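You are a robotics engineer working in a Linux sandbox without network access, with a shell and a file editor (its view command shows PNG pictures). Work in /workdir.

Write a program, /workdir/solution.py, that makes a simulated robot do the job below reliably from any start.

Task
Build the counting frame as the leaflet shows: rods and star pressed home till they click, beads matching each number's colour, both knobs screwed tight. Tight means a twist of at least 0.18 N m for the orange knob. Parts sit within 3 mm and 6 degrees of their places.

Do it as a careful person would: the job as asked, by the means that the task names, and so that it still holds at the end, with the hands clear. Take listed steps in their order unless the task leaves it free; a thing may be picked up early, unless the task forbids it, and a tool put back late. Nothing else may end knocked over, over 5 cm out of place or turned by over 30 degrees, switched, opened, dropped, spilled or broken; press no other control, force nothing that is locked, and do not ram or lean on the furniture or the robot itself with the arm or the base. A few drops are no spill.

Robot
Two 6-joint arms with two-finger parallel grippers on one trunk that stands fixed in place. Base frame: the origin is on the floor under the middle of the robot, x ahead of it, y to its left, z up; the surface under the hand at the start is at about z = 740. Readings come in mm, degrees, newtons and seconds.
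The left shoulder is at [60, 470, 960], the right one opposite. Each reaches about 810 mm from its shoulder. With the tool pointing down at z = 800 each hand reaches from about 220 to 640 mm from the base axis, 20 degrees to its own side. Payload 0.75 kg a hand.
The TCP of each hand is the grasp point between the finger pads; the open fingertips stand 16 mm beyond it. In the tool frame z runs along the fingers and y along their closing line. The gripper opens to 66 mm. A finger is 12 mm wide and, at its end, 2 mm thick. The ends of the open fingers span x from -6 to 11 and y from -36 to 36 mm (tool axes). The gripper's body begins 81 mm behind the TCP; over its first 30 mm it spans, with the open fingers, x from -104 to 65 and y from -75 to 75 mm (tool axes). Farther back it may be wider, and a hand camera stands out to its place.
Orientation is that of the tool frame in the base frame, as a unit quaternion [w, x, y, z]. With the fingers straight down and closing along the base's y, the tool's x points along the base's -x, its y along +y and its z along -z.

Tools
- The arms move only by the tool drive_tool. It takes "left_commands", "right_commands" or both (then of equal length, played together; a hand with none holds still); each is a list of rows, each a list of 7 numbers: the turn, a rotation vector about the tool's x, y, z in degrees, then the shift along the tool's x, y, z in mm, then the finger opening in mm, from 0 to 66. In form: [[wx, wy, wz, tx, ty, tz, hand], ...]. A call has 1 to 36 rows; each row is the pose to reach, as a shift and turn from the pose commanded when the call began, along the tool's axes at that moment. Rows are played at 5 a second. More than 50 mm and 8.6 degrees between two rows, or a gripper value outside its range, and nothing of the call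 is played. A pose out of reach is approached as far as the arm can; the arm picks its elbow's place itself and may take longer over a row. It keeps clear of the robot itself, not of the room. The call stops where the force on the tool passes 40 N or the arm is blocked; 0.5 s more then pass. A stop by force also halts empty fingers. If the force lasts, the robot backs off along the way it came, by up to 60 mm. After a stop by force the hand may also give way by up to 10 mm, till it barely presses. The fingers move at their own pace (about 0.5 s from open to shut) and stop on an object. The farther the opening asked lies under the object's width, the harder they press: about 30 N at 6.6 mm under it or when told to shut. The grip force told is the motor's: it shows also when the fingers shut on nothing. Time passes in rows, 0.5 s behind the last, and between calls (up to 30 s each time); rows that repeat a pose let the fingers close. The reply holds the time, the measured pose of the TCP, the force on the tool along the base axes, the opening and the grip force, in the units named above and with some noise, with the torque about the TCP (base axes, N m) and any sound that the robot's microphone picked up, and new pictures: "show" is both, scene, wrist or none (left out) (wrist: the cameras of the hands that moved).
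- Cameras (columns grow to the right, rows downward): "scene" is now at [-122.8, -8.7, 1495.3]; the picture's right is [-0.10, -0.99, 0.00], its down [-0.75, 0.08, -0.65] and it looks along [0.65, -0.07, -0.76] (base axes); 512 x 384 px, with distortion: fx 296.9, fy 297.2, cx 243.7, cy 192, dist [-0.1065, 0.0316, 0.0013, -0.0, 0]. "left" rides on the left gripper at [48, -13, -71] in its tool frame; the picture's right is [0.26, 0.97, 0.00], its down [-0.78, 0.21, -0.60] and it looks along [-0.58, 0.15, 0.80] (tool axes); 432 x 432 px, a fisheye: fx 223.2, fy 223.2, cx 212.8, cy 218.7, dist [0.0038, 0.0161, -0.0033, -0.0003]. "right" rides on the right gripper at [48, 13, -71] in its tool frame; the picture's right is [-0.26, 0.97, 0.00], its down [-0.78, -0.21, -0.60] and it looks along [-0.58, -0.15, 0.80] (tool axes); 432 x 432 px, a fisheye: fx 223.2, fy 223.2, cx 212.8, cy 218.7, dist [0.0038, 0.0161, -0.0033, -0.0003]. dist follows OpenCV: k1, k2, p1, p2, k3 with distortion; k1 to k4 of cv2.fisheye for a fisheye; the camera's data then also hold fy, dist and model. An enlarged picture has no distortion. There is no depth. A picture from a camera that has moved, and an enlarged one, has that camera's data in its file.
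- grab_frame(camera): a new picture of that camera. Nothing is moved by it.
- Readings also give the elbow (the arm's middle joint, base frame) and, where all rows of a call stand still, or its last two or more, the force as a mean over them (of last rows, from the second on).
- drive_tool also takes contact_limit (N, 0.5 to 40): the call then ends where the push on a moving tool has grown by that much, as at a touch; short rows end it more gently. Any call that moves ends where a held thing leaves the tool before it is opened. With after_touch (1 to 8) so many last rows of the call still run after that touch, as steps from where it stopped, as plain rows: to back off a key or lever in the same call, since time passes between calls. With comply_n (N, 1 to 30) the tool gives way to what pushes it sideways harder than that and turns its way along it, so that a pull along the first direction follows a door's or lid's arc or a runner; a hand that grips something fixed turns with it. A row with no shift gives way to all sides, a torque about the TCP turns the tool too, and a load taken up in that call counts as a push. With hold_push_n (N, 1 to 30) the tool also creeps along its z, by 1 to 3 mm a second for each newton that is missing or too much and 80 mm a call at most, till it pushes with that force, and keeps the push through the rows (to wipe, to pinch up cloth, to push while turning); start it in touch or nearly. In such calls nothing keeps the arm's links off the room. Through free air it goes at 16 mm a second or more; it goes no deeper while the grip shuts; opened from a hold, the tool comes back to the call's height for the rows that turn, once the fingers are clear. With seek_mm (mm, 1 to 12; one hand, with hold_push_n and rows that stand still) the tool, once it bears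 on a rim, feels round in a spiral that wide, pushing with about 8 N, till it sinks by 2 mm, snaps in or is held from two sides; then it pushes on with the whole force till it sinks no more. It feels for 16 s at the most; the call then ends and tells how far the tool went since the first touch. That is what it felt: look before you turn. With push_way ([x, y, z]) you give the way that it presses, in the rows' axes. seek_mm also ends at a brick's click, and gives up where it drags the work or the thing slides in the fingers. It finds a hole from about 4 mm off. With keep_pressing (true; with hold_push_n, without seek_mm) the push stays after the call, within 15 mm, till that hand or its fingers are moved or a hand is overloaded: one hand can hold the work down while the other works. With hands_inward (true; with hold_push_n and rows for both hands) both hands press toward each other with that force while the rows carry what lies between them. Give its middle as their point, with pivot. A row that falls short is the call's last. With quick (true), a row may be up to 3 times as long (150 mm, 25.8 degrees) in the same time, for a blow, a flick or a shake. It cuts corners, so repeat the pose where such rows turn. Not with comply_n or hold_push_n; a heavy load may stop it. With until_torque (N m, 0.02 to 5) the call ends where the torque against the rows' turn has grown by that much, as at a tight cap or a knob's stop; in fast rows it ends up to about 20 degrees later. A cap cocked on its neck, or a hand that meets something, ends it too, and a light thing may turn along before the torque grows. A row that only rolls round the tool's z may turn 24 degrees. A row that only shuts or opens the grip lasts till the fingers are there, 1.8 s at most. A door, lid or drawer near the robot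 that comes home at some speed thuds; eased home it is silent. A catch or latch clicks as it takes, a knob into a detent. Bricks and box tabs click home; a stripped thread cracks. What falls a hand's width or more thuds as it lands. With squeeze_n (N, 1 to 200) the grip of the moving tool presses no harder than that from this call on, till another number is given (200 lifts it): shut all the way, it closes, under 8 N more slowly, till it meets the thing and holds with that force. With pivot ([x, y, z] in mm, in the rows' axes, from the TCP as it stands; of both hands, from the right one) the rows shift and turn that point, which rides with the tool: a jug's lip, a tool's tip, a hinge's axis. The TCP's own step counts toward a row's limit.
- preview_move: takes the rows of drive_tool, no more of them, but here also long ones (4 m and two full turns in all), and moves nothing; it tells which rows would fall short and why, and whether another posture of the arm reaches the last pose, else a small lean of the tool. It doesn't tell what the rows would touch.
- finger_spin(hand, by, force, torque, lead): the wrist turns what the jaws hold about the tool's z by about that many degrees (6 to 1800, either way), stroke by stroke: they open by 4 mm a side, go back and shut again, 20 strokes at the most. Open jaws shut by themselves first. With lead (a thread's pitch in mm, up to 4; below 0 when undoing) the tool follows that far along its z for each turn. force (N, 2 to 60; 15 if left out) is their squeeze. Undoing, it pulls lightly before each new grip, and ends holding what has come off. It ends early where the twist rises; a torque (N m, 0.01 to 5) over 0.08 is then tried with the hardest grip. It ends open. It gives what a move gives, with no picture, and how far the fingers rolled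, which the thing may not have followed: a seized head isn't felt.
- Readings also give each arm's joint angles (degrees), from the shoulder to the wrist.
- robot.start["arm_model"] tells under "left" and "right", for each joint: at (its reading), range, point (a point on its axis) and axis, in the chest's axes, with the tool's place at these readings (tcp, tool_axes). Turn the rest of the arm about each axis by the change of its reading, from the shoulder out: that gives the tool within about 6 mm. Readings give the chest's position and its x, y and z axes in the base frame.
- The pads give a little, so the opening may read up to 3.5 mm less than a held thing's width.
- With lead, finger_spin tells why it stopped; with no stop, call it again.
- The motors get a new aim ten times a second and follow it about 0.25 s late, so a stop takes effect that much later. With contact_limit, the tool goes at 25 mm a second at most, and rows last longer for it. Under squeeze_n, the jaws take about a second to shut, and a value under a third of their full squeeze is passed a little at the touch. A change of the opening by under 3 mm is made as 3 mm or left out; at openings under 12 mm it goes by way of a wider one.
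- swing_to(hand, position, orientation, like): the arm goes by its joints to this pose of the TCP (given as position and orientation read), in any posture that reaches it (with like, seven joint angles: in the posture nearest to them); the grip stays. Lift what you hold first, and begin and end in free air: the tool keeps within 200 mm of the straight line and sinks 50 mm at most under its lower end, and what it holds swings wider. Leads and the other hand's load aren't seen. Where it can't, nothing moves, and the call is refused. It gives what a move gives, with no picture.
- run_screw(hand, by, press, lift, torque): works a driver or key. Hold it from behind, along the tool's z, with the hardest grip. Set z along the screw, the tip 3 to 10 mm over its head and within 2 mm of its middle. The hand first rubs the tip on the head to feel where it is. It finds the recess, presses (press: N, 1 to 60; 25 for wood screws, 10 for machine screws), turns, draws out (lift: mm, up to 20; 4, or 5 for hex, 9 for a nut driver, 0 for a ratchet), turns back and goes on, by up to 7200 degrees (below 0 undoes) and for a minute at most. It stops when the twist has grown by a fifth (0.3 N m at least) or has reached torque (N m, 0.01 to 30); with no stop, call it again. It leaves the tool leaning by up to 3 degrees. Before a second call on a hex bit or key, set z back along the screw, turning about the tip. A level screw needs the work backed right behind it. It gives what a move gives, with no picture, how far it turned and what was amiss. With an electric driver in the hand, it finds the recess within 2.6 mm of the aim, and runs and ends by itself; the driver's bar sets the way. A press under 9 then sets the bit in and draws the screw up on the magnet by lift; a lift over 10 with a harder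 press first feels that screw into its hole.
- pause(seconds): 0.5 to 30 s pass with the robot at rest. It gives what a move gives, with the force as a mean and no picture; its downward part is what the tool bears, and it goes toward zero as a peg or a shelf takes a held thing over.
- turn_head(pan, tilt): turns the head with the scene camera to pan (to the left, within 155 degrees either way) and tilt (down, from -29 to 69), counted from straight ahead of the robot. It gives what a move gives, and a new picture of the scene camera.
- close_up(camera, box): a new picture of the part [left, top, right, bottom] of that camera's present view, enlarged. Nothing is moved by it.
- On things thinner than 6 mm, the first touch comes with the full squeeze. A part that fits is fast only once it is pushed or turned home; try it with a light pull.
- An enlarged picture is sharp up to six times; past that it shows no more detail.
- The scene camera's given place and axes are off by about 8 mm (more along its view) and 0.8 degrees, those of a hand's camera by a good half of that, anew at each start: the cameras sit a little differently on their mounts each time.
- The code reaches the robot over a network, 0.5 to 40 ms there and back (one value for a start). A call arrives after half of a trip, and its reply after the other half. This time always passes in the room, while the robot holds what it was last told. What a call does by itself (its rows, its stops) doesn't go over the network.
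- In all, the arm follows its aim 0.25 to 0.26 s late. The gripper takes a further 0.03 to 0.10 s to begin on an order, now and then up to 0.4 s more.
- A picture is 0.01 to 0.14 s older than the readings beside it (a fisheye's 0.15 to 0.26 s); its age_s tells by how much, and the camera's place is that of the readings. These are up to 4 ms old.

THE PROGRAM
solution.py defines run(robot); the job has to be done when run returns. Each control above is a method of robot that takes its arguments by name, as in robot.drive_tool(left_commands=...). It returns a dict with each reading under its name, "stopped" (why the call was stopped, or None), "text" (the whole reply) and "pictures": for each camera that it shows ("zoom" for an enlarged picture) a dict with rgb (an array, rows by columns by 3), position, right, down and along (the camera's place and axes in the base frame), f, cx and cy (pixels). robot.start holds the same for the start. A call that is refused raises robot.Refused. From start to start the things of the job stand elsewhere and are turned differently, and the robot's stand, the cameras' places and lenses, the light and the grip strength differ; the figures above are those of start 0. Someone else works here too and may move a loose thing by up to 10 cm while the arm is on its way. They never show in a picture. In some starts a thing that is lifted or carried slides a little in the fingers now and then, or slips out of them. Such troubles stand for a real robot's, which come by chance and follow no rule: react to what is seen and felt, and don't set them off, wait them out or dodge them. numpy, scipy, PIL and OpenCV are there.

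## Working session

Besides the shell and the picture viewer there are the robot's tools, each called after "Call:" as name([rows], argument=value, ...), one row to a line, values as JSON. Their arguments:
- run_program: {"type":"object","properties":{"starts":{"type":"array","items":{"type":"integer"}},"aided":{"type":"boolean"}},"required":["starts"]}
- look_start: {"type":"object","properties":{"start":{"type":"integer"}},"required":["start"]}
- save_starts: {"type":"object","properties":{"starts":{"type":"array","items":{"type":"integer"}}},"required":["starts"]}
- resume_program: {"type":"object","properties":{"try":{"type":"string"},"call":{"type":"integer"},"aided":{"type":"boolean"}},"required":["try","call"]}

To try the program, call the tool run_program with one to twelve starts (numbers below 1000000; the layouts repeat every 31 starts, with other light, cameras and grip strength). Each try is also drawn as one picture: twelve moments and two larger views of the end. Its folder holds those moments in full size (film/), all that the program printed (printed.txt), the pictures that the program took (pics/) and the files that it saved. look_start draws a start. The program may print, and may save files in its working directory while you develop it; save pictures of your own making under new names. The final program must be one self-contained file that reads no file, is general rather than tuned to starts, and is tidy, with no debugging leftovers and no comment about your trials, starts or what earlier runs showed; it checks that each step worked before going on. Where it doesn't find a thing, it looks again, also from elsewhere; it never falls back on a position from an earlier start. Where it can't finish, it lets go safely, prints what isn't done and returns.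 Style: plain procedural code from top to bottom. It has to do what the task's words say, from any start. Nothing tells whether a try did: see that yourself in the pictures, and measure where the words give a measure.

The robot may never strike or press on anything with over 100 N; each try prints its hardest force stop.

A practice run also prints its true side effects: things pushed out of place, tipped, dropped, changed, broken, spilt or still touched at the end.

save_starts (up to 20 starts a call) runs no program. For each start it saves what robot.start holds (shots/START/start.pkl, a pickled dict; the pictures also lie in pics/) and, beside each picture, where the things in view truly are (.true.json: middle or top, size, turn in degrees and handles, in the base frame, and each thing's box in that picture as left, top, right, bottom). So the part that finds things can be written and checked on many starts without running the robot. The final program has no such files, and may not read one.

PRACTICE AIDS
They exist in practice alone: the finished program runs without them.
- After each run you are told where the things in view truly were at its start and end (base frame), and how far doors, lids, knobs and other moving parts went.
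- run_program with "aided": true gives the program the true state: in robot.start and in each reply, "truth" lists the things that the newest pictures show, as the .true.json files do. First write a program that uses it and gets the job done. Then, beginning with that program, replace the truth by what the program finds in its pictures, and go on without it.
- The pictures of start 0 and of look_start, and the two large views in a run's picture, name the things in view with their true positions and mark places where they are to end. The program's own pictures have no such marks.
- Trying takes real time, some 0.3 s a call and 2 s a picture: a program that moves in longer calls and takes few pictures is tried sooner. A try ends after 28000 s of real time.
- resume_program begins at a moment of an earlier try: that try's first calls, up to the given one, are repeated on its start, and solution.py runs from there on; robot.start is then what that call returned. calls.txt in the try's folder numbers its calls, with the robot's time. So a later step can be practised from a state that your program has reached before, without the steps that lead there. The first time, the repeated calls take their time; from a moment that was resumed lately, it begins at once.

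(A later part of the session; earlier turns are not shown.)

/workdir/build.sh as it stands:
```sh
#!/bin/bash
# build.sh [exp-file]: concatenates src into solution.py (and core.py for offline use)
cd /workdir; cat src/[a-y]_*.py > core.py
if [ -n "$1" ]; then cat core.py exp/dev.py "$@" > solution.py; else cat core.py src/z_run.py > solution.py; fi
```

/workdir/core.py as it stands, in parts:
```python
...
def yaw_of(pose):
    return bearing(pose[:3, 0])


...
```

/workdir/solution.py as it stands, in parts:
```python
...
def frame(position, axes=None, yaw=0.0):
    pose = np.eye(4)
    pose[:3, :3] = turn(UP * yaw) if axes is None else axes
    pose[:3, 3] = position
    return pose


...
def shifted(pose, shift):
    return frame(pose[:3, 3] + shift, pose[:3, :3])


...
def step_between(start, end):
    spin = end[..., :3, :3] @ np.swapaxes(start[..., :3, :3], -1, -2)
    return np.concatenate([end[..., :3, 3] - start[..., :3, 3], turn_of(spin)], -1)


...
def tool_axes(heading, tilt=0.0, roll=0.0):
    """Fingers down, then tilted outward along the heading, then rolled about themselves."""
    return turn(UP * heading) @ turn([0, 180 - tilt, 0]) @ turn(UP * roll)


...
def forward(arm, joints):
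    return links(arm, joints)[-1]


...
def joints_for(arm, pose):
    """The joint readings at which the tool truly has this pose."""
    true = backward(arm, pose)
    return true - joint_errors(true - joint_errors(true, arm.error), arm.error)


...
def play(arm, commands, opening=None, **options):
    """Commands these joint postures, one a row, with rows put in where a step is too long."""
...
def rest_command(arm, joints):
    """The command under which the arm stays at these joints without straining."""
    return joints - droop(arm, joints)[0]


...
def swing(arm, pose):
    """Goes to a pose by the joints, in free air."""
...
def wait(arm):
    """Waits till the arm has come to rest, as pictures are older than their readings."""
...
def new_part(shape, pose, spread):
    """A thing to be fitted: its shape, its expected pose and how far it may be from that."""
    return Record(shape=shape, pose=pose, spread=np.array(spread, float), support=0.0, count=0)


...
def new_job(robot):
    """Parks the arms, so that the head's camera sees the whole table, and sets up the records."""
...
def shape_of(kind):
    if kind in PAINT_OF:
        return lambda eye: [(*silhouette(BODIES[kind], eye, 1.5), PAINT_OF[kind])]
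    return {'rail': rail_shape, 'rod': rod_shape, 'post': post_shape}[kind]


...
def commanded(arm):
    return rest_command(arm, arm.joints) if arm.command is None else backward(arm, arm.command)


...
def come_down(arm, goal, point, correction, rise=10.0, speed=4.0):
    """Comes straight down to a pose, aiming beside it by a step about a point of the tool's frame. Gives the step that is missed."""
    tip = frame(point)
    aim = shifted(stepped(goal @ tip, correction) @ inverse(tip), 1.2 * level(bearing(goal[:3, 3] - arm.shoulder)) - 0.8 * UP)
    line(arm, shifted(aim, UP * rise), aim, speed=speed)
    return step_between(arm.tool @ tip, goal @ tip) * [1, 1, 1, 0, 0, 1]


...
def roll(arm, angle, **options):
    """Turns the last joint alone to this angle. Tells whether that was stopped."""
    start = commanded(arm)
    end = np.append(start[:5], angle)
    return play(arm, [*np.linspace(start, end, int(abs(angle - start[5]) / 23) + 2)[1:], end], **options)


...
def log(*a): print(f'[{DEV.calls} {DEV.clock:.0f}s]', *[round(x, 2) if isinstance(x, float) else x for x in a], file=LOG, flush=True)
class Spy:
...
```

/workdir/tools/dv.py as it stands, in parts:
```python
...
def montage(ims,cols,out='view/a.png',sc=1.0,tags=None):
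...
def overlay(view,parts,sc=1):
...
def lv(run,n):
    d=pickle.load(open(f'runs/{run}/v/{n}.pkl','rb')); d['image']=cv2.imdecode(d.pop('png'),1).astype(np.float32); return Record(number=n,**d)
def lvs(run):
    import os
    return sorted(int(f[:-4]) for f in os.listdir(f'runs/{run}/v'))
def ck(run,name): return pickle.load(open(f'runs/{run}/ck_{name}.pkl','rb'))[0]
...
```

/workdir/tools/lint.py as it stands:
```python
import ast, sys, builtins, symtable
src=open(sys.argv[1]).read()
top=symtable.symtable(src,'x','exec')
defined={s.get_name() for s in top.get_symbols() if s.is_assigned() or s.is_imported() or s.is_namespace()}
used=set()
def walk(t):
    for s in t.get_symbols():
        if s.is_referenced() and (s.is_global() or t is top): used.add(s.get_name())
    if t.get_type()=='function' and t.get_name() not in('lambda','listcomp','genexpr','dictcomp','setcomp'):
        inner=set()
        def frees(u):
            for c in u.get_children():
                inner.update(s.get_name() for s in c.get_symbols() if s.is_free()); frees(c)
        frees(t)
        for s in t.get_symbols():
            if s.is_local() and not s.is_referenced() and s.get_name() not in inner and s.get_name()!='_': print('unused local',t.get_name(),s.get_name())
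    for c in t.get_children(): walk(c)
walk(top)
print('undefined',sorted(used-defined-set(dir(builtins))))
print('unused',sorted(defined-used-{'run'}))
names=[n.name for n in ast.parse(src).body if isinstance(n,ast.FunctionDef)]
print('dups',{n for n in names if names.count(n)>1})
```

View /workdir/runs/032_start0/film.png

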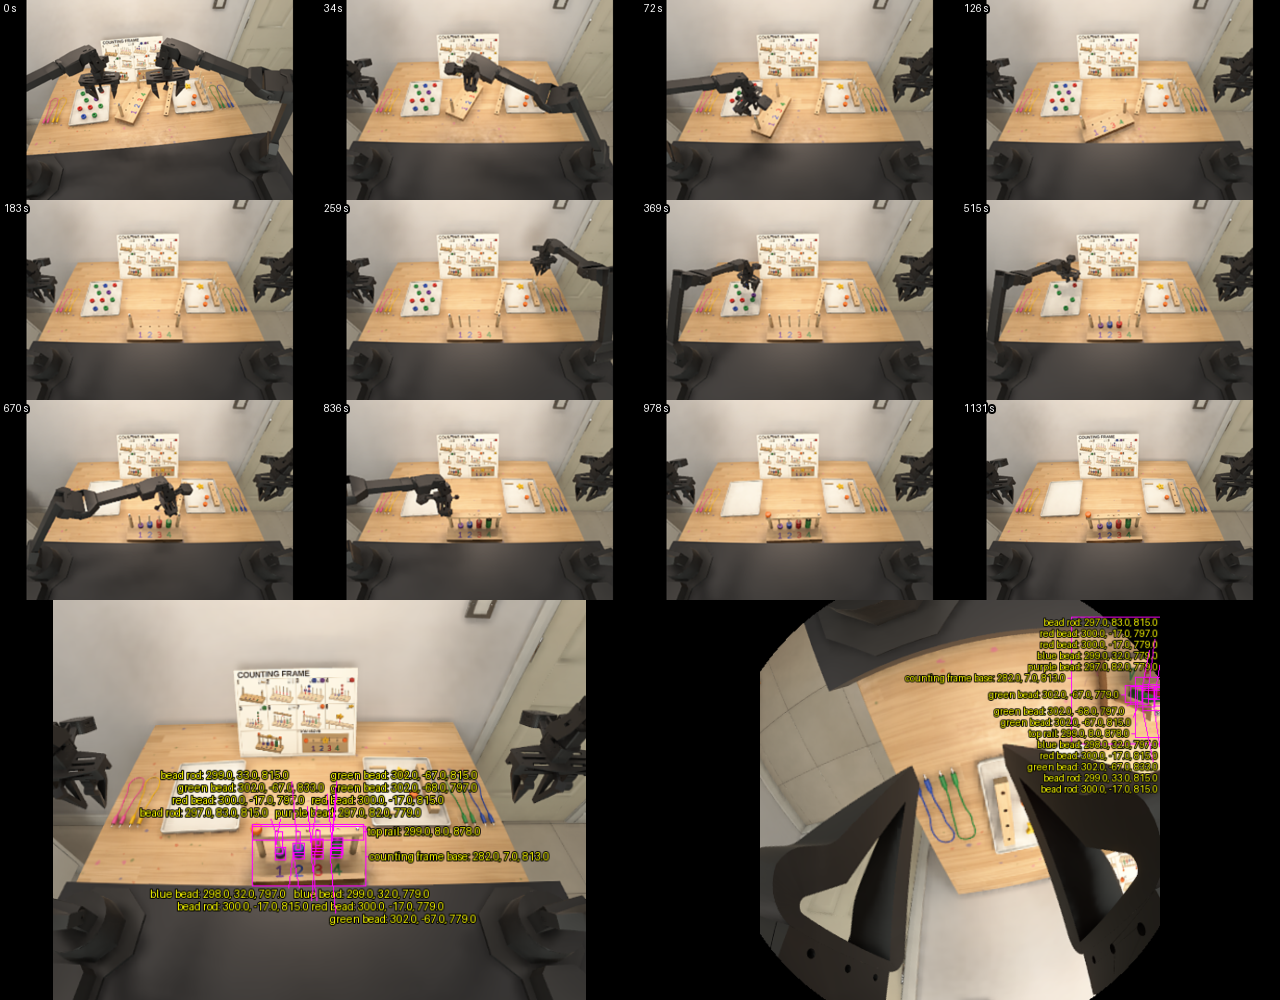

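```bash
cd /workdir && awk '/CHECKPOINT knob_1/{f=1} f' runs/032_start0/log.txt | cut -c1-200 | head -90
```

```text
[489 769s] CHECKPOINT knob_1
[489 769s] plans knob -50.81 1.67 [400.    60.   751.97]
[489 769s] PICK knob right 1.67 46.0 [  15.21   49.46   74.36   14.62   81.13 -154.18] tilt 30.26 [ 456.93 -311.47  755.38]
[492 776s] look knob support 0.94 51 step [-2.33 -0.25 -1.05 -0.18 -0.58 -0.  ]
[493 779s]    settle [-3.34 -0.    0.84 -0.    0.    0.04]
[494 781s]    settle [ 0.01  0.69  1.06  0.   -0.    0.1 ]
[495 782s] grip 26.5 [-0.01 -0.68 -0.95 -0.17  0.02 -0.1 ] 30.1
[498 785s] load knob support 0.52 32 21 step [-0.22  0.27 -1.5  -0.08  2.04  0.06] grip [ 0.91  0.27 10.78]
[503 799s] plans knob 5.67 5.67 None
[503 799s] PICK knob left 5.67 46.0 [-50.36  50.09  67.75   1.25  62.21  41.2 ] tilt 0.0 [400.25  59.11 752.36]
[507 811s] look knob support 1.0 62 step [ 1.86  0.   -1.32 -0.57 -0.16  0.  ]
[508 814s]    settle [-0.15  1.41  0.02  0.    0.   -0.05]
[509 816s]    settle [-0.07  0.51 -0.18  0.    0.    0.03]
[510 817s] grip 26.5 [ 0.04 -0.19  0.09 -0.19 -0.01 -0.11] 29.8
[511 819s] hover 2.97 [-55.52  16.58  96.38   1.26  66.86   0.72]
[514 823s] load knob support 0.71 45 1 step [ 0.06 -0.37  0.    0.06  1.37  0.03] grip [ 0.29 -0.37 13.59]
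[515 823s] frame 0.83 184 1 [ 0.83  0.07 -0.37 -0.23 -0.15  0.15]
[516 826s]    settle [ 0.22  0.31  0.4  -0.   -0.    0.14]
[517 828s]    mate [0. 0. 0.] [-0.14  0.53 -5.2   0.    0.    0.02] depth 0.8 [-4.   4.6  9.1] 26.5
[523 837s] look knob support 0.94 59 step [ 1.24  0.08  1.24  0.13 -0.29 -0.  ]
[524 838s] knob grip 26.5 [ 1.13 -0.07  0.97] [ 1.18 -0.65  1.04]
[524 838s] knob height 6.24 False
[530 850s] look knob support 0.97 61 step [-1.21  0.43 -1.07  0.03  0.03 -0.  ]
[531 851s] knob grip 26.2 [ 0.67 -0.31  0.28] [ 0.79 -0.94  0.37]
[531 851s] knob height 5.16 False
[537 861s] look knob support 0.92 58 step [-1.05  0.07 -1.07  0.04 -0.26 -0.  ]
[538 862s] knob grip 26.5 [ 1.03 -0.16  0.57] [ 0.95 -0.97  0.69]
[538 862s] knob height 4.09 False
[544 874s] look knob support 0.98 62 step [-1.17  0.71 -0.98 -0.    0.34 -0.  ]
[545 876s] knob grip 26.5 [ 1.   -0.09  0.15] [ 0.8  -0.46  0.2 ]
[545 876s] knob height 3.11 False
[551 886s] look knob support 0.9 57 step [-0.72  0.25 -1.14 -0.15 -0.36  0.  ]
[552 887s] knob grip 26.5 [ 1.   -0.25  0.02] [ 0.8  -0.59  0.14]
[552 887s] knob height 1.98 False
[558 897s] look knob support 0.95 60 step [-0.69  0.07 -1.17 -0.06  0.1   0.  ]
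[559 898s] knob grip 26.2 [ 0.9  -0.44 -0.01] [ 1.34 -1.22 -0.14]
[559 898s] knob height 0.8 False
[560 901s]   * drive_tool stopped in row 8 (left hand): the torque grew by the amount asked; the commanded pose is now the measured one
[567 908s] twists [-0.04 -0.04 -0.01  0.01]
[570 910s] look knob support 1.0 63 step [-1.95  1.26 -0.7   0.36  0.13 -0.  ]
[571 912s]    settle [-2.6   2.8  -7.07  0.    0.   -0.96]
[571 912s] MISHAP the left hand came down on something
[582 919s] survey [('knob', 514, -335, 755, 1.0, 1.0), ('star', 619, -315, 749, 1.0, 0.97)]
[586 927s] look knob support 1.0 62 step [ 0.26 -0.5  -4.47  1.26  0.41 -0.  ]
[587 930s]    settle [-2.85  3.27 -8.24  0.    0.   -1.25]
[587 930s] MISHAP the left hand came down on something
[598 939s] survey [('knob', 514, -335, 755, 1.0, 1.0), ('star', 620, -315, 749, 1.0, 0.98)]
[602 947s] look knob support 1.0 62 step [ 0.55 -0.27 -4.89  1.23  0.39  0.  ]
[603 950s]    settle [-2.66  3.33 -8.17  0.    0.   -1.26]
[603 950s] MISHAP the left hand came down on something
[614 959s] survey [('knob', 514, -335, 755, 1.0, 1.0), ('star', 620, -315, 749, 1.0, 0.98)]
[618 967s] look knob support 1.0 62 step [ 0.29 -0.52 -4.8   1.26  0.42 -0.  ]
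[619 969s]    settle [-2.77  3.44 -8.47  0.    0.   -1.27]
[619 969s] MISHAP the left hand came down on something
[630 978s] survey [('knob', 514, -335, 755, 1.0, 1.0), ('star', 619, -315, 749, 1.0, 0.97)]
[634 986s] look knob support 1.0 62 step [ 0.44 -0.58 -4.69  1.2   0.37  0.  ]
[635 989s]    settle [-2.65  3.61 -8.07  0.    0.   -1.06]
[635 989s] MISHAP the left hand came down on something
[646 998s] survey [('knob', 514, -335, 755, 1.0, 1.0), ('star', 620, -315, 749, 1.0, 0.98)]
[650 1006s] look knob support 1.0 62 step [ 0.28 -0.78 -4.47  1.21  0.4  -0.  ]
[651 1008s]    settle [-2.55  4.33 -8.65  0.    0.   -0.99]
[651 1008s] MISHAP the left hand came down on something
[662 1018s] survey [('knob', 514, -335, 755, 1.0, 1.0), ('star', 620, -315, 749, 1.0, 0.98)]
[666 1026s] look knob support 1.0 62 step [ 0.36 -0.53 -4.54  1.22  0.43 -0.  ]
[667 1028s]    settle [-2.75  3.87 -8.11  0.    0.   -1.03]
[667 1028s] MISHAP the left hand came down on something
[678 1037s] survey [('knob', 514, -335, 755, 1.0, 1.0), ('star', 619, -315, 749, 1.0, 0.98)]
[682 1046s] look knob support 1.0 62 step [ 0.47 -0.5  -4.91  1.27  0.4  -0.  ]
[683 1048s]    settle [-2.6   3.66 -7.29  0.    0.   -1.12]
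[683 1048s] MISHAP the left hand came down on something
[694 1057s] survey [('knob', 514, -335, 755, 1.0, 1.0), ('star', 620, -315, 749, 1.0, 0.98)]
[698 1065s] look knob support 1.0 62 step [ 0.45 -0.37 -4.28  1.22  0.31 -0.  ]
[699 1068s]    settle [-2.18  4.03 -8.46  0.    0.   -1.23]
[699 1068s] MISHAP the left hand came down on something
[710 1077s] survey [('knob', 514, -335, 755, 1.0, 0.98), ('star', 620, -315, 749, 1.0, 0.98)]
[714 1085s] look knob support 1.0 62 step [ 0.45 -0.42 -4.24  1.2   0.35 -0.  ]
[715 1087s]    settle [-2.49  4.39 -8.91  0.    0.   -1.03]
[715 1087s] MISHAP the left hand came down on something
[726 1096s] survey [('knob', 514, -335, 755, 1.0, 1.0), ('star', 620, -315, 749, 1.0, 0.98)]
[730 1104s] look knob support 1.0 62 step [ 0.35 -0.46 -4.6   1.32  0.39  0.  ]
[731 1107s]    settle [-2.78  3.82 -7.88  0.    0.   -1.15]
[731 1107s] MISHAP the left hand came down on something
[742 1116s] survey [('knob', 514, -335, 755, 1.0, 1.0), ('star', 620, -315, 749, 1.0, 0.98)]
[746 1124s] look knob support 1.0 62 step [ 0.32 -0.51 -4.82  1.22  0.37 -0.  ]
[747 1126s]    settle [-3.01  3.97 -8.59  0.    0.   -1.47]
[747 1126s] MISHAP the left hand came down on something
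[747 1126s] FAILED Traceback (most recent call last):
  File "solution.py", line 1895, in run
    try: build(job); log('ALL DONE')
         ~~~~~^^^^^
```

```bash
cd /workdir && awk '/^\[5[6-9][0-9]|^\[6[0-8]/' runs/032_start7/log.txt | cut -c1-200 | head -60; cat tools/dv.py | head -40; python3 tools/dv.py 032_start0 558 570 586
```

```text
[64 80s] state [ 502.23 -151.88  -56.66] pull [  0. 165.  80.] expect [ 450.16 -115.51  -42.84]
[67 87s] post right support 1.0 shift [-0.2   0.21 -0.15] joints [ 47.02  37.67  59.51   4.24  68.36 -16.78]
[68 89s]    settle [ 1.01  2.24  0.33  0.   -0.   -0.02]
[563 907s] look knob support 0.94 59 step [ 0.47  0.19 -1.12 -0.36 -0.53 -0.  ]
[564 908s] knob grip 26.2 [ 0.1   0.98 -2.24] [-0.13  1.01 -2.5 ]
[564 908s] knob height 2.35 False
[570 918s] look knob support 0.98 62 step [-1.2   0.32 -1.06 -0.43  0.26 -0.  ]
[571 920s]    settle [-1.43  1.57 -0.46  0.    0.   -0.02]
[572 922s]    settle [-0.23  0.26  0.45  0.    0.   -0.11]
[573 923s] knob grip 26.2 [-1.03  1.11 -3.27] [-0.02 -0.16  0.37]
[573 923s] knob height 1.29 False
[579 933s] look knob support 0.95 60 step [-0.54  0.13 -0.96 -0.15 -0.09 -0.  ]
[580 934s] knob grip 26.2 [-0.16  0.59 -0.51] [-0.78  0.28 -0.4 ]
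[580 934s] knob height 0.34 False
[581 937s]   * drive_tool stopped in row 11 (left hand): the torque grew by the amount asked; the commanded pose is now the measured one
[588 945s] twists [-0.05 -0.02 -0.01  0.03]
[591 947s] look knob support 0.98 62 step [ 2.52 -0.16 -0.75  1.82  0.04 -0.  ]
[592 948s]    settle [-2.01  3.46 -6.49  0.    0.   -0.92]
[593 950s]    settle [-0.98  2.04 -2.74  0.    0.   -0.47]
[594 952s]    settle [-0.68  1.32 -1.61  0.    0.    0.11]
[595 954s]    settle [ 0.43 -0.43 -0.87  0.    0.    0.12]
[596 956s] knob grip 26.6 [-1.    0.   -3.41] [ 0.    0.01 -0.91]
[596 956s] knob height -0.41 True
[603 962s] twists [-0.06 -0.16 -0.27 -0.26 -0.19 -0.22 -0.31]
[603 962s] TWIST -0.23 -0.0
[604 963s]   * drive_tool stopped in row 3 (left hand): the torque grew by the amount asked; the commanded pose is now the measured one
[611 970s] twists [-0.03 -0.04 -0.03 -0.01]
[614 972s] look knob support 0.98 62 step [ 0.   -0.08 -0.19  0.6   0.14  0.  ]
[615 974s]    settle [-3.14  3.72 -6.92  0.    0.   -2.21]
[616 976s]    settle [-1.    1.07 -3.95  0.    0.   -0.94]
[617 978s]    settle [-0.49  1.17 -1.93  0.    0.   -0.6 ]
[618 980s]    settle [-0.   -0.46 -0.5   0.    0.   -0.26]
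[619 981s] knob grip 26.2 [-1.12  1.05 -3.02] [ 0.21 -0.35 -0.5 ]
[619 981s] knob height -0.6 True
[626 987s] twists [-0.23 -0.3  -0.39 -0.44 -0.25 -0.32 -0.11]
[626 987s] TWIST -0.27 -0.03
[627 988s]   * drive_tool stopped in row 3 (left hand): the torque grew by the amount asked; the commanded pose is now the measured one
[634 995s] twists [-0.   -0.05 -0.01  0.03]
[637 997s] look knob support 0.0 0 step [ 0.  0.  0. -0. -0.  0.]
[638 999s] NOT THERE knob
[649 1007s] survey [('knob', 564, -411, 756, 1.0, 1.0), ('star', 634, -435, 751, 1.0, 0.99)]
[649 1007s] plans knob -48.84 0.22 [430.    90.   752.53]
[649 1007s] PICK knob right 0.22 46.0 [  -3.93   52.48   68.37   29.06   72.11 -121.02] tilt 29.93 [ 564.22 -410.53  755.69]
[652 1016s] look knob support 1.0 58 step [-3.12  1.79  0.49 -0.8  -0.08 -0.  ]
[653 1018s]    settle [-0.86  3.81  2.1   0.   -0.    0.15]
[654 1020s]    settle [ 0.66  1.02  1.5   0.   -0.    0.09]
[655 1023s]    settle [ 0.04  0.82  0.    0.   -0.   -0.03]
[656 1025s]    settle [-1.94  0.35 -2.48  0.    0.   -0.36]
[657 1026s] grip 26.2 [ 1.89 -0.18  2.23 -0.2  -0.44  0.2 ] 33.2
[660 1029s] load knob support 0.75 46 1 step [-0.34 -0.26 -1.03  0.1   0.43 -0.04] grip [ 1.82 -0.26 14.28]
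[665 1041s] plans knob 5.79 5.79 None
[665 1041s] PICK knob left 5.79 46.0 [-45.41  49.97  68.52  -0.07  63.69  28.48] tilt 0.0 [430.6   87.33 752.46]
[669 1054s] look knob support 1.0 62 step [-0.27 -0.39 -1.49 -0.52 -0.35  0.  ]
[670 1057s]    settle [-4.17  4.34 -7.84  0.    0.   -1.11]
[670 1057s] MISHAP the left hand came down on something
[681 1066s] survey [('knob', 427, 86, 756, 1.0, 0.69), ('star', 634, -435, 751, 1.0, 0.98)]
[681 1066s] plans knob 5.79 5.79 None
[681 1066s] PICK knob left 5.79 46.0 [-45.96  49.72  68.26   0.47  64.71  26.92] tilt 0.7 [427.31  85.98 756.01]
[684 1074s] look knob support 1.0 62 step [ 3.08  1.04 -5.05 -1.15 -0.56  0.  ]
[685 1077s]    settle [ -4.86   4.85 -10.21   0.     0.    -0.91]
import sys; sys.path.insert(0,'/workdir')
import pickle, cv2, numpy as np
from core import *
np.set_printoptions(precision=2,suppress=True,linewidth=200)
def montage(ims,cols,out='view/a.png',sc=1.0,tags=None):
    H=max(i.shape[0] for i in ims); W=max(i.shape[1] for i in ims); t=[]
    for k,i in enumerate(ims):
        c=np.zeros((H,W,3),np.uint8); c[:i.shape[0],:i.shape[1]]=np.clip(i,0,255)
        if sc!=1: c=cv2.resize(c,None,fx=sc,fy=sc,interpolation=cv2.INTER_CUBIC if sc>1 else cv2.INTER_AREA)
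        if tags: cv2.putText(c,str(tags[k]),(3,12),0,0.45,(0,0,0),3); cv2.putText(c,str(tags[k]),(3,12),0,0.45,(255,255,0),1)
        t.append(c)
    while len(t)%cols: t.append(np.zeros_like(t[0]))
    cv2.imwrite(out,np.vstack([np.hstack(t[i:i+cols]) for i in range(0,len(t),cols)])[:,:,::-1])
S14=(3,7,8,10,12,14,16,17)
def d14(s): return pickle.load(open(f'runs/014_start{s}/d.pkl','rb'))
def overlay(view,parts,sc=1):
    im=np.clip(view.image,0,255).astype(np.uint8)
    if sc!=1: im=cv2.resize(im,None,fx=sc,fy=sc,interpolation=cv2.INTER_CUBIC)
    for part in parts:
        if part is None: continue
        for P,T,k in part.shape(carry(inverse(part.pose),view.pose[:3,3])):
            if not len(P): continue
            P=carry(part.pose,P); n,d,f,sh,px=find_edges(view,P,T@part.pose[:3,:3].T,k,1.0)
            for uv,g in zip((project(view,P)+.5)*sc-.5,f&(abs(d)<2.5*np.hypot(.12,.4*px))):
                if abs(uv).max()<3000: cv2.circle(im,tuple(np.round(uv*16).astype(int)),12,(0,255,255) if g else (255,0,255),-1,cv2.LINE_AA,4)
    return im
def job14(s):
    D=d14(s); job=Record(table=740.,empty_holes=[0,1,2,3],scene=Record(side='scene',balance=None,error=np.zeros(6),given=picture_pose(D['scene']),lens=D['scene']))
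    for h in('left','right'): setattr(job,h,Record(side=h,balance=None,error=np.zeros(21),**D[h]))
    V=D['views']; V=[V[1],V[0]]+V[2:]
    views=[new_view(getattr(job,v['tag'] if v['tag'] in('left','right') else 'scene'),v['raw'],v['focal'],v['centre'],v['pose'],v['joints']) for v in V]
    T=D['truth'][0]+(D['truth'][1] or [])
    return job,views,T
def labels(view):
    im=np.clip(view.image*0.4,0,255).astype(np.uint8)
    for k,c in dict(purple=(200,0,255),blue=(0,80,255),red=(255,0,0),green=(0,255,0),orange=(255,140,0),yellow=(255,255,0)).items(): im[painted(view.image,k)]=c
    return im
def lv(run,n):
    d=pickle.load(open(f'runs/{run}/v/{n}.pkl','rb')); d['image']=cv2.imdecode(d.pop('png'),1).astype(np.float32); return Record(number=n,**d)
def lvs(run):
[558, 570, 586]
```

View /workdir/view/a.png

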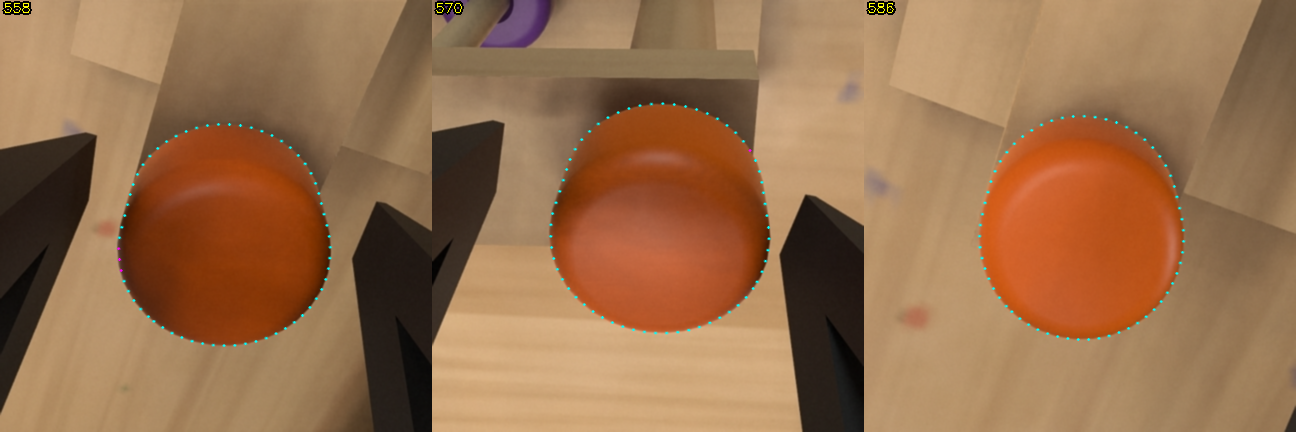

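```bash
cd /workdir && awk '/CHECKPOINT the_top_rail/{f=1} f' runs/032_start3/log.txt | cut -c1-200 | head -24;  python3 tools/dv.py 032_start7 614 637; cp view/a.png view/b.png; python3 tools/dv.py 032_start3 447 454 455 469; sed -n 40,80p tools/dv.py
```

```text
[444 706s] CHECKPOINT the_top_rail
[444 706s] plans rail 5.59 5.59 None
[444 706s] PICK rail right 5.59 46.0 [16.55 49.17 69.63 -3.06 63.51 16.98] tilt 0.34 [ 569.5  -326.73  758.96]
[448 717s] look rail support 1.0 127 step [-1.8  -0.04  4.03 -0.04  0.23 -0.37]
[449 720s]    settle [-0.88  0.39 -0.27  0.   -0.    0.12]
[450 721s] grip 27.2 [ 1.33 -0.28  0.29 -0.22  0.1  -0.13] 24.2
[451 723s] hover 2.76 [ 67.58  32.73  72.36  -3.39  77.59 -26.14]
[454 728s] load rail support 0.88 134 1 step [-0.31 -0.69 -0.08  0.19 -0.2   0.05] grip [ 1.   -0.69 11.71]
[455 728s] frame 0.1 22 17 [ 2.83 12.36 -0.04  0.01  0.01  0.42]
[455 728s] MISHAP the base is not where it was
[457 736s]   * drive_tool the right upper arm leant on something, up to 16 N
[465 736s] survey [('knob', 570, -395, 756, 1.0, 1.0), ('knob', 480, -402, 756, 1.0, 1.0), ('star', 641, -401, 751, 1.0, 1.0)]
[465 736s] hover 2.76 [ 67.69  32.69  72.43  -3.31  77.82 -25.76]
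[466 743s]   * drive_tool the right upper arm leant on something, up to 16 N
[468 744s] load rail support 0.84 129 1 step [-0.26 -0.01  0.18  0.12  2.41 -0.05] grip [ 0.73 -0.7  11.89]
[469 744s] frame 0.14 31 17 [-12.1   -9.61  -0.06  -0.    -0.01  -0.05]
[469 744s] MISHAP the base is not where it was
[471 752s]   * drive_tool the right upper arm leant on something, up to 14 N
[479 752s] survey [('knob', 570, -395, 756, 1.0, 1.0), ('knob', 480, -402, 756, 1.0, 1.0), ('star', 641, -401, 751, 1.0, 1.0)]
[479 752s] hover 2.78 [ 67.15  31.09  75.19  -2.01  74.61 -26.63]
[480 759s]   * drive_tool the right upper arm leant on something, up to 15 N
[482 760s] load rail support 0.86 131 1 step [-0.2  -0.02  0.07  0.14  1.93  0.08] grip [ 0.53 -0.72 11.96]
[483 760s] frame 0.08 18 17 [-13.06  -5.51   0.09  -0.02  -0.01  -0.08]
[483 760s] MISHAP the base is not where it was
[614, 637]
def lvs(run):
    import os
    return sorted(int(f[:-4]) for f in os.listdir(f'runs/{run}/v'))
def ck(run,name): return pickle.load(open(f'runs/{run}/ck_{name}.pkl','rb'))[0]
def fits(run,name='fits'):
    out=[]
    try:
        with open(f'runs/{run}/{name}.pkl','rb') as f:
            while True: out.append(pickle.load(f))
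    except (EOFError,FileNotFoundError): pass
    return out
def show(run,ns,cols=4,sc=.8):
    F=fits(run); ims=[]
    for n in ns:
        v=lv(run,n); G=sorted([f for f in F if f[0]==n],key=lambda f:-f[4]); G=list({g[1]:g for g in G[::-1]}.values()) if v.side!='scene' else G; ims.append(overlay(v,[new_part(shape_of(k),P,[1]*6) for m,k,_,P,s in G]+[new_part(lambda e,S=S:S,P,[1]*6) for m,P,S in fits(run,'frames') if m==n]))
    montage(ims,cols,sc=sc,tags=ns)
if __name__=='__main__':
    import sys; run=sys.argv[1]; a=sys.argv[2:]
    ns=[int(x) for x in a] if a and a[0].isdigit() else [n for n in lvs(run) if lv(run,n).side!='scene' and n>50][-int(a[0][1:]) if a else -12:]
    show(run,ns,min(4 if len(ns)<13 else 6,len(ns)),1.0 if len(ns)<4 else .7 if len(ns)<13 else .5); print(ns)Traceback (most recent call last):
  File "/workdir/tools/dv.py", line 59, in <module>
    show(run,ns,min(4 if len(ns)<13 else 6,len(ns)),1.0 if len(ns)<4 else .7 if len(ns)<13 else .5); print(ns)
    ~~~~^^^^^^^^^^^^^^^^^^^^^^^^^^^^^^^^^^^^^^^^^^^^^^^^^^^^^^^^^^^^^^^^^^^^^^^^^^^^^^^^^^^^^^^^^^^
  File "/workdir/tools/dv.py", line 54, in show
    v=lv(run,n); G=sorted([f for f in F if f[0]==n],key=lambda f:-f[4]); G=list({g[1]:g for g in G[::-1]}.values()) if v.side!='scene' else G; ims.append(overlay(v,[new_part(shape_of(k),P,[1]*6) for m,k,_,P,s in G]+[new_part(lambda e,S=S:S,P,[1]*6) for m,P,S in fits(run,'frames') if m==n]))
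  File "/workdir/tools/dv.py", line 39, in lv
    d=pickle.load(open(f'runs/{run}/v/{n}.pkl','rb')); d['image']=cv2.imdecode(d.pop('png'),1).astype(np.float32); return Record(number=n,**d)
                  ~~~~^^^^^^^^^^^^^^^^^^^^^^^^^^^^^^
FileNotFoundError: [Errno 2] No such file or directory: 'runs/032_start3/v/447.pkl'
```

View /workdir/view/b.png

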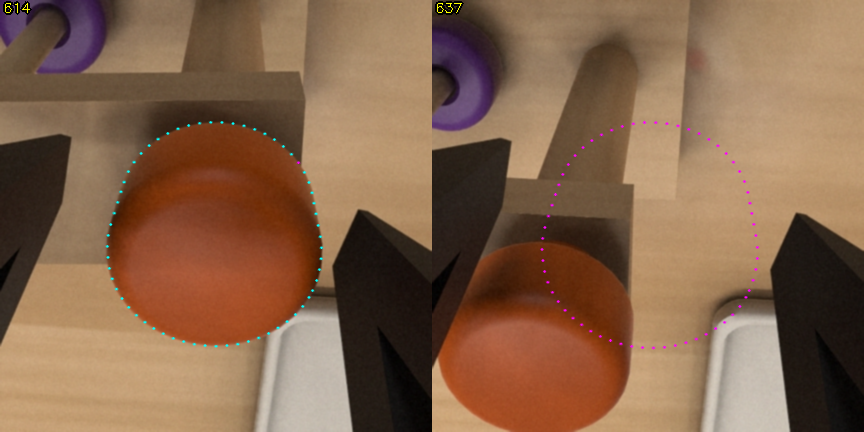

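View /workdir/view/a.png

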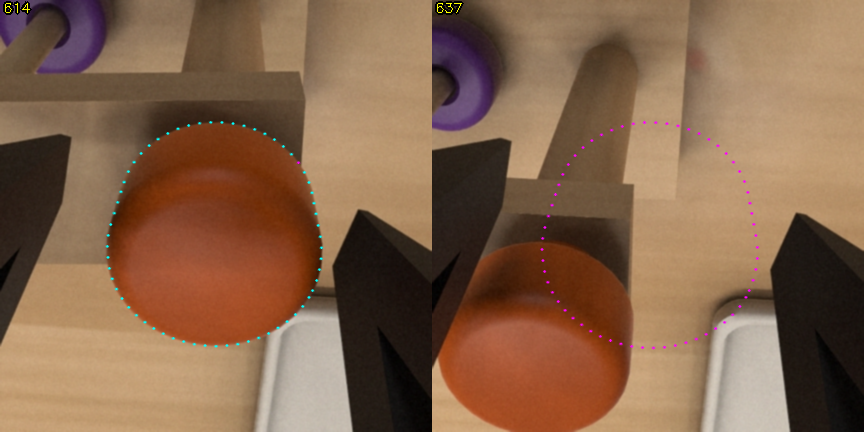

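```bash
cd /workdir && grep -E "calibration|frame " runs/032_start7/log.txt | cut -c1-160 | tail -4; python3 - <<'EOF'
import sys; sys.path.insert(0,'tools')
from dv import *
for n in (614,637,648,660,680): 
    try: v=lv('032_start7',n); print(n,v.side,v.base[:3,3],yaw_of(v.base), None if v.tool is None else v.tool[:3,3])
    except Exception as e: print(n,e)
EOF
python3 tools/dv.py 032_start3 448 454 455 469
```

```text
[441 682s] frame 1.0 105 1 [-0.66 -0.42 -1.43 -0.04 -0.2   0.18]
[454 706s] frame 0.81 178 1 [ 0.16  0.07  0.35 -0.06  0.07  0.01]
[468 733s] frame 0.92 167 1 [-0.    0.03  0.52  0.32 -0.22 -0.1 ]
[528 844s] frame 0.85 190 1 [-0.18  0.59 -1.42 -0.3  -0.21 -0.  ]
614 left [284.2  -15.99 770.53] -84.58894251908454 [296.4  109.79 907.44]
637 left [284.2  -15.99 770.53] -84.58894251908454 [296.96 110.22 907.14]
648 scene [297.21 -28.23 770.53] -90.04955113382113 None
660 right [297.21 -28.23 770.53] -90.04955113382113 [ 563.04 -416.74  810.3 ]
680 scene [297.19 -28.23 770.53] -90.04181425563172 None
[448, 454, 455, 469]
```

View /workdir/view/a.png

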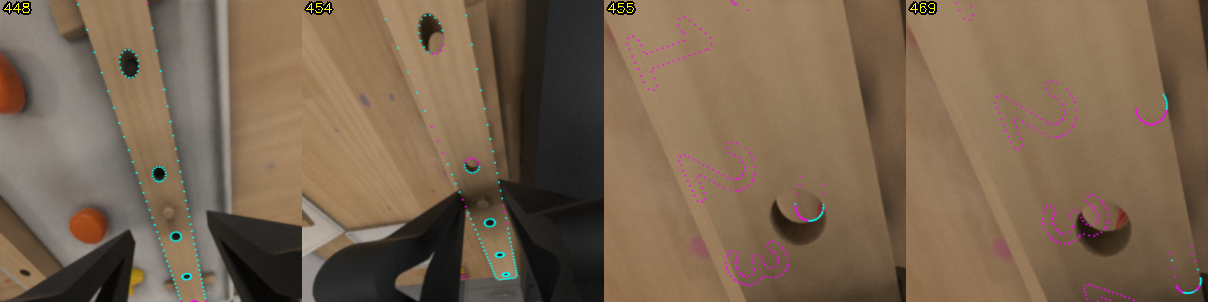

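View /workdir/runs/032_start3/film.png

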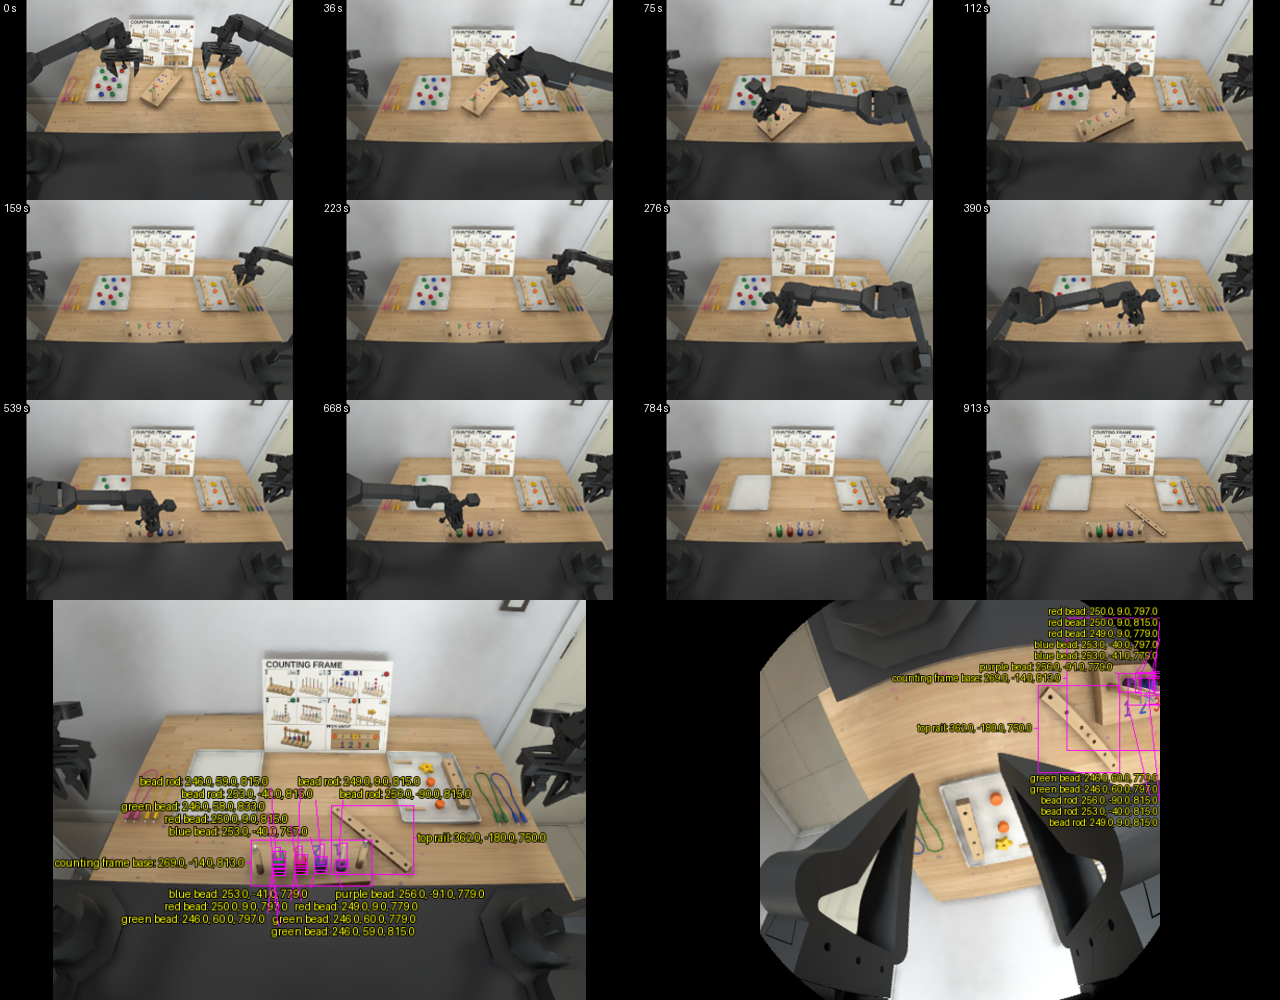

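```bash
cd /workdir
cat > exp/e14.py <<'EOF'
def run(robot):
    robot = Spy(robot); job = new_job(robot); arm = job.left
    A = frame([330, 100, 1000], tool_axes(-50))
    def show(t): log(t, arm.joints, 'miss', step_between(arm.tool, A))
    swing(arm, A); wait(arm); show('swing')
    def probe(t):
        for k in range(2): come_down(arm, A, np.zeros(3), np.zeros(6), 15.0); show(t)
    probe('before')
    for trial in range(2):
        old = commanded(arm)
        r = roll(arm, 120.0, until_torque=0.02); log('roll', r); show('after roll')
        if not r:
            r = play(arm, [joints_for(arm, shifted(A, [0, 60, 0])), joints_for(arm, shifted(A, [0, 0, 0]))], contact_limit=0.5); log('contact', r); show('after contact')
        arm.command = forward(arm, rest_command(arm, arm.joints))
        probe('rest_command')
        swing(arm, A); wait(arm); show('swing')
        probe('after swing')
    r = play(arm, [joints_for(arm, shifted(A, [0, 60, 0])), joints_for(arm, shifted(A, [0, 0, 0]))], contact_limit=0.5); log('contact', r); show('after contact')
    arm.command = forward(arm, rest_command(arm, arm.joints))
    probe('rest_command')
    swing(arm, A); wait(arm); show('swing')
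    probe('after swing')
EOF
./build.sh exp/e14.py; python3 - <<'EOF'
import sys; sys.path.insert(0,'tools')
from dv import *
job=ck('032_start16','the_top_rail')
r=[p for p in job.loose if p.kind=='rail'][0]; print(r.pose, r.support)
print(job.rims[::16].round())
print([n for n in lvs('032_start16') if 120<n<135])
ims=[overlay(lv('032_start16',n),[new_part(shape_of('rail'),r.pose,[1]*6)],2) for n in (129,130)]
montage(ims,2,sc=.65)
EOF
```

```text
[[  -1.      0.03   -0.06  530.65]
 [  -0.07   -0.56    0.83 -213.43]
 [  -0.      0.83    0.56  755.13]
 [   0.      0.      0.      1.  ]] 0.9642857142857143
[[ 415. -457.  751.    7.]
 [ 571. -457.  751.    7.]
 [ 415. -235.  751.    7.]
 [ 415. -350.  751.    7.]
 [ 718. -235.  751.    7.]
 [ 562. -235.  751.    7.]
 [ 718. -457.  751.    7.]
 [ 718. -342.  751.    7.]
 [ 395.  191.  751.    7.]
 [ 551.  191.  751.    7.]
 [ 395.  417.  751.    7.]
 [ 395.  300.  751.    7.]
 [ 698.  417.  751.    7.]
 [ 542.  417.  751.    7.]
 [ 698.  191.  751.    7.]
 [ 698.  308.  751.    7.]]
[121, 124, 127, 129, 130, 131, 132, 133]
```

Call:
run_program(starts=[0])

```text
start 0: the program ran to its end; ended at 63 s after 31 calls; force stops 0; side effects: none; picture: runs/033_start0/film.png
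truly, at the start (base frame, mm): counting frame base middle [506.0, 61.0, 813.0], turned -25.0 degrees; purple bead middle [570.0, 311.0, 754.0], turned -87.0 degrees; blue bead middle [434.0, 369.0, 754.0], turned -87.0 degrees; blue bead middle [634.0, 348.0, 754.0], turned -87.0 degrees; red bead middle [502.0, 340.0, 754.0], turned -87.0 degrees; red bead middle [638.0, 282.0, 754.0], turned -87.0 degrees; red bead middle [498.0, 406.0, 754.0], turned -87.0 degrees; green bead middle [438.0, 304.0, 754.0], turned -87.0 degrees; green bead middle [630.0, 414.0, 754.0], turned -87.0 degrees; green bead middle [506.0, 275.0, 754.0], turned -87.0 degrees; green bead middle [566.0, 377.0, 754.0], turned -87.0 degrees; top rail middle [524.0, -163.0, 761.0], turned -17.0 degrees; bead rod middle [476.0, -383.0, 812.0], turned -90.0 degrees; bead rod middle [526.0, -383.0, 812.0], turned -90.0 degrees; bead rod middle [576.0, -383.0, 812.0], turned -90.0 degrees; bead rod middle [626.0, -384.0, 812.0], turned -90.0 degrees
truly, at the end (base frame, mm): counting frame base middle [506.0, 61.0, 813.0], turned -25.0 degrees; purple bead middle [570.0, 311.0, 754.0], turned -87.0 degrees; blue bead middle [434.0, 369.0, 754.0], turned -87.0 degrees; blue bead middle [634.0, 348.0, 754.0], turned -87.0 degrees; red bead middle [502.0, 340.0, 754.0], turned -87.0 degrees; red bead middle [638.0, 282.0, 754.0], turned -87.0 degrees; red bead middle [498.0, 406.0, 754.0], turned -87.0 degrees; green bead middle [438.0, 304.0, 754.0], turned -87.0 degrees; green bead middle [630.0, 414.0, 754.0], turned -87.0 degrees; green bead middle [506.0, 275.0, 754.0], turned -87.0 degrees; green bead middle [566.0, 377.0, 754.0], turned -87.0 degrees; top rail middle [524.0, -163.0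, 761.0], turned -17.0 degrees; bead rod middle [476.0, -383.0, 812.0], turned -90.0 degrees; bead rod middle [526.0, -383.0, 812.0], turned -90.0 degrees; bead rod middle [576.0, -383.0, 812.0], turned -90.0 degrees; bead rod middle [626.0, -384.0, 812.0], turned -90.0 degrees
```

View /workdir/view/a.png

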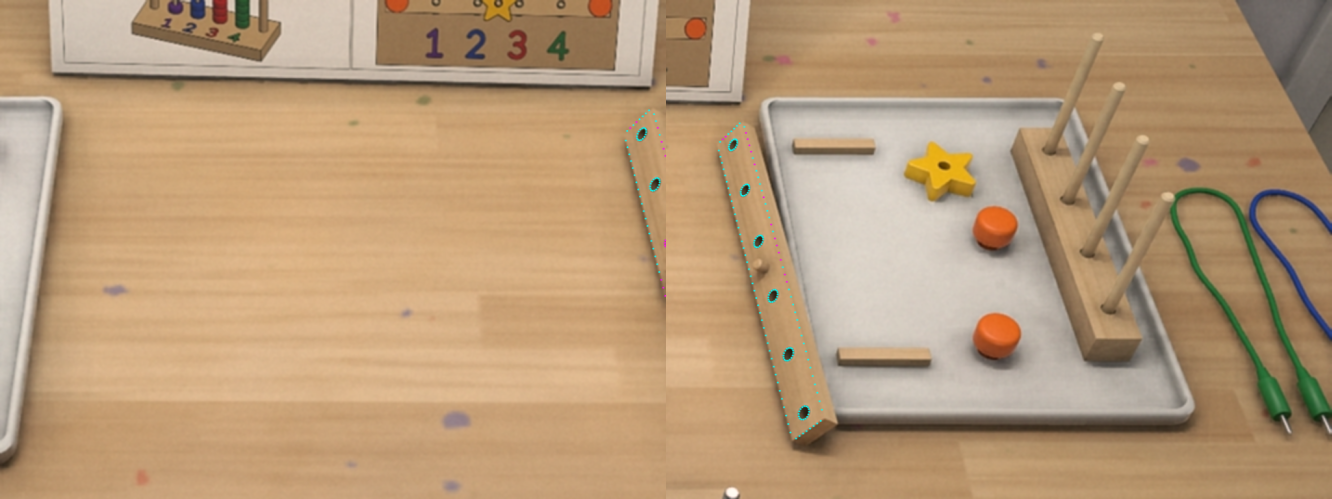

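```bash
cd /workdir && cut -c1-170 runs/033_start0/log.txt; python3 - <<'EOF'
import json,glob,os
for s in sorted(int(d) for d in os.listdir('shots')):
    T=json.load(open(glob.glob(f'shots/{s}/**/*scene*.true.json',recursive=True)[0]))
    T=T if isinstance(T,list) else T.get('things',T)
    print(s,[(t.get('name')[:6],t.get('middle'),t.get('turn',t.get('turned'))) for t in T if 'rail' in t.get('name') or 'base' in t.get('name')], 'odd z', [(t['name'],t['middle']) for t in T if 'bead' in t['name'] and t['middle'][2] not in (754,812)])
EOF
```

```text
[6 8s] swing [-53.85  18.68  74.84  -0.02  85.81  -4.15] miss [ 1.83 -2.83 -6.59  0.55  0.37 -0.31]
[7 10s] before [-53.83  19.58  74.24  -0.04  85.77  -3.78] miss [-0.07 -0.33 -2.59  0.35  0.21  0.05]
[8 13s] before [-53.83  19.57  74.25  -0.08  85.61  -3.77] miss [-0.27  0.17 -2.59  0.51  0.27  0.05]
[9 16s] roll None
[9 16s] after roll [-53.84  19.65  74.15   0.01  85.79 119.63] miss [ -0.37  -0.13  -2.49  -0.08   0.5  123.46]
[10 16s]   * drive_tool stopped in row 2 (left hand): the force on the tool changed by as much as was asked; the commanded pose now lies on the row's line, as far along a
[10 16s] contact stopped in row 2 (left hand): the force on the tool changed by as much as was asked; the commanded pose now lies on the row's line, as far along as the t
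[10 16s] after contact [-53.85  19.59  74.75   0.1   85.6  117.31] miss [  0.43  -1.63   0.21  -0.13   0.06 121.17]
[11 22s] rest_command [-53.84  20.23  72.99  -0.19  86.41  -3.37] miss [-1.37  2.47 -3.89  0.41  0.06  0.46]
[12 25s] rest_command [-53.88  20.18  73.32  -0.04  86.09  -3.46] miss [-1.47  2.17 -2.59  0.35  0.21  0.41]
[14 26s] swing [-53.86  20.18  74.32  -0.01  85.76  -3.8 ] miss [-0.07 -0.13  2.61 -0.2  -0.16  0.05]
[15 29s] after swing [-53.87  20.22  74.04  -0.01  86.    -3.82] miss [-0.17  0.17  1.51 -0.2  -0.16  0.05]
[16 32s] after swing [-53.92  20.18  74.13   0.1   85.74  -3.98] miss [-0.47  0.57  1.71 -0.1   0.05 -0.05]
[17 34s] roll None
[17 34s] after roll [-53.91  20.16  74.11  -0.03  85.89 119.78] miss [  0.13   0.47   1.41   0.07  -0.19 123.69]
[18 35s]   * drive_tool stopped in row 2 (left hand): the force on the tool changed by as much as was asked; the commanded pose now lies on the row's line, as far along a
[18 35s] contact stopped in row 2 (left hand): the force on the tool changed by as much as was asked; the commanded pose now lies on the row's line, as far along as the t
[18 35s] after contact [-53.86  20.11  74.76  -0.01  85.54 119.37] miss [  0.53  -0.93   4.41   0.08  -0.5  123.23]
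[19 41s] rest_command [-53.87  20.08  73.68   0.    86.24  -3.3 ] miss [-0.47  0.47 -1.49 -0.   -0.    0.57]
[20 44s] rest_command [-53.91  20.12  73.34   0.07  86.19  -3.6 ] miss [-1.27  1.77 -2.99  0.25  0.26  0.31]
[22 45s] swing [-53.88  20.12  73.97  -0.01  86.17  -3.57] miss [ 0.13 -0.13  0.31 -0.2  -0.16  0.31]
[23 48s] after swing [-53.88  20.17  73.77   0.1   86.12  -3.83] miss [-0.77  0.47 -0.29 -0.1   0.05  0.05]
[24 50s] after swing [-53.89  20.13  74.02   0.1   85.9   -3.84] miss [-0.57  0.27  0.71 -0.1   0.05  0.05]
[25 51s]   * drive_tool stopped in row 1 (left hand): the force on the tool changed by as much as was asked; the commanded pose now lies on the row's line, as far along a
[25 51s] contact stopped in row 1 (left hand): the force on the tool changed by as much as was asked; the commanded pose now lies on the row's line, as far along as the t
[25 51s] after contact [-53.93  20.1   74.06   0.26  85.84  -3.89] miss [-0.77  0.17  0.71 -0.16  0.2   0.05]
[26 54s] rest_command [-53.89  20.03  74.52  -0.16  85.49  -3.83] miss [ 0.53  0.37  2.51  0.06 -0.15  0.05]
[27 56s] rest_command [-53.91  20.14  73.81  -0.1   86.    -3.84] miss [-0.17  1.17 -0.39  0.1  -0.05  0.05]
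[29 58s] swing [-53.9   20.09  73.89  -0.1   85.96  -3.84] miss [-0.07  0.97 -0.29  0.1  -0.05  0.05]
[30 60s] after swing [-53.92  20.02  74.25   0.1   85.79  -3.87] miss [-0.07 -0.03  1.01 -0.1   0.05  0.05]
[31 63s] after swing [-53.85  20.05  74.03   0.06  85.82  -3.8 ] miss [-0.77  0.37  0.11  0.05  0.1   0.05]Traceback (most recent call last):
  File "<stdin>", line 5, in <module>
KeyError: 'middle'
```

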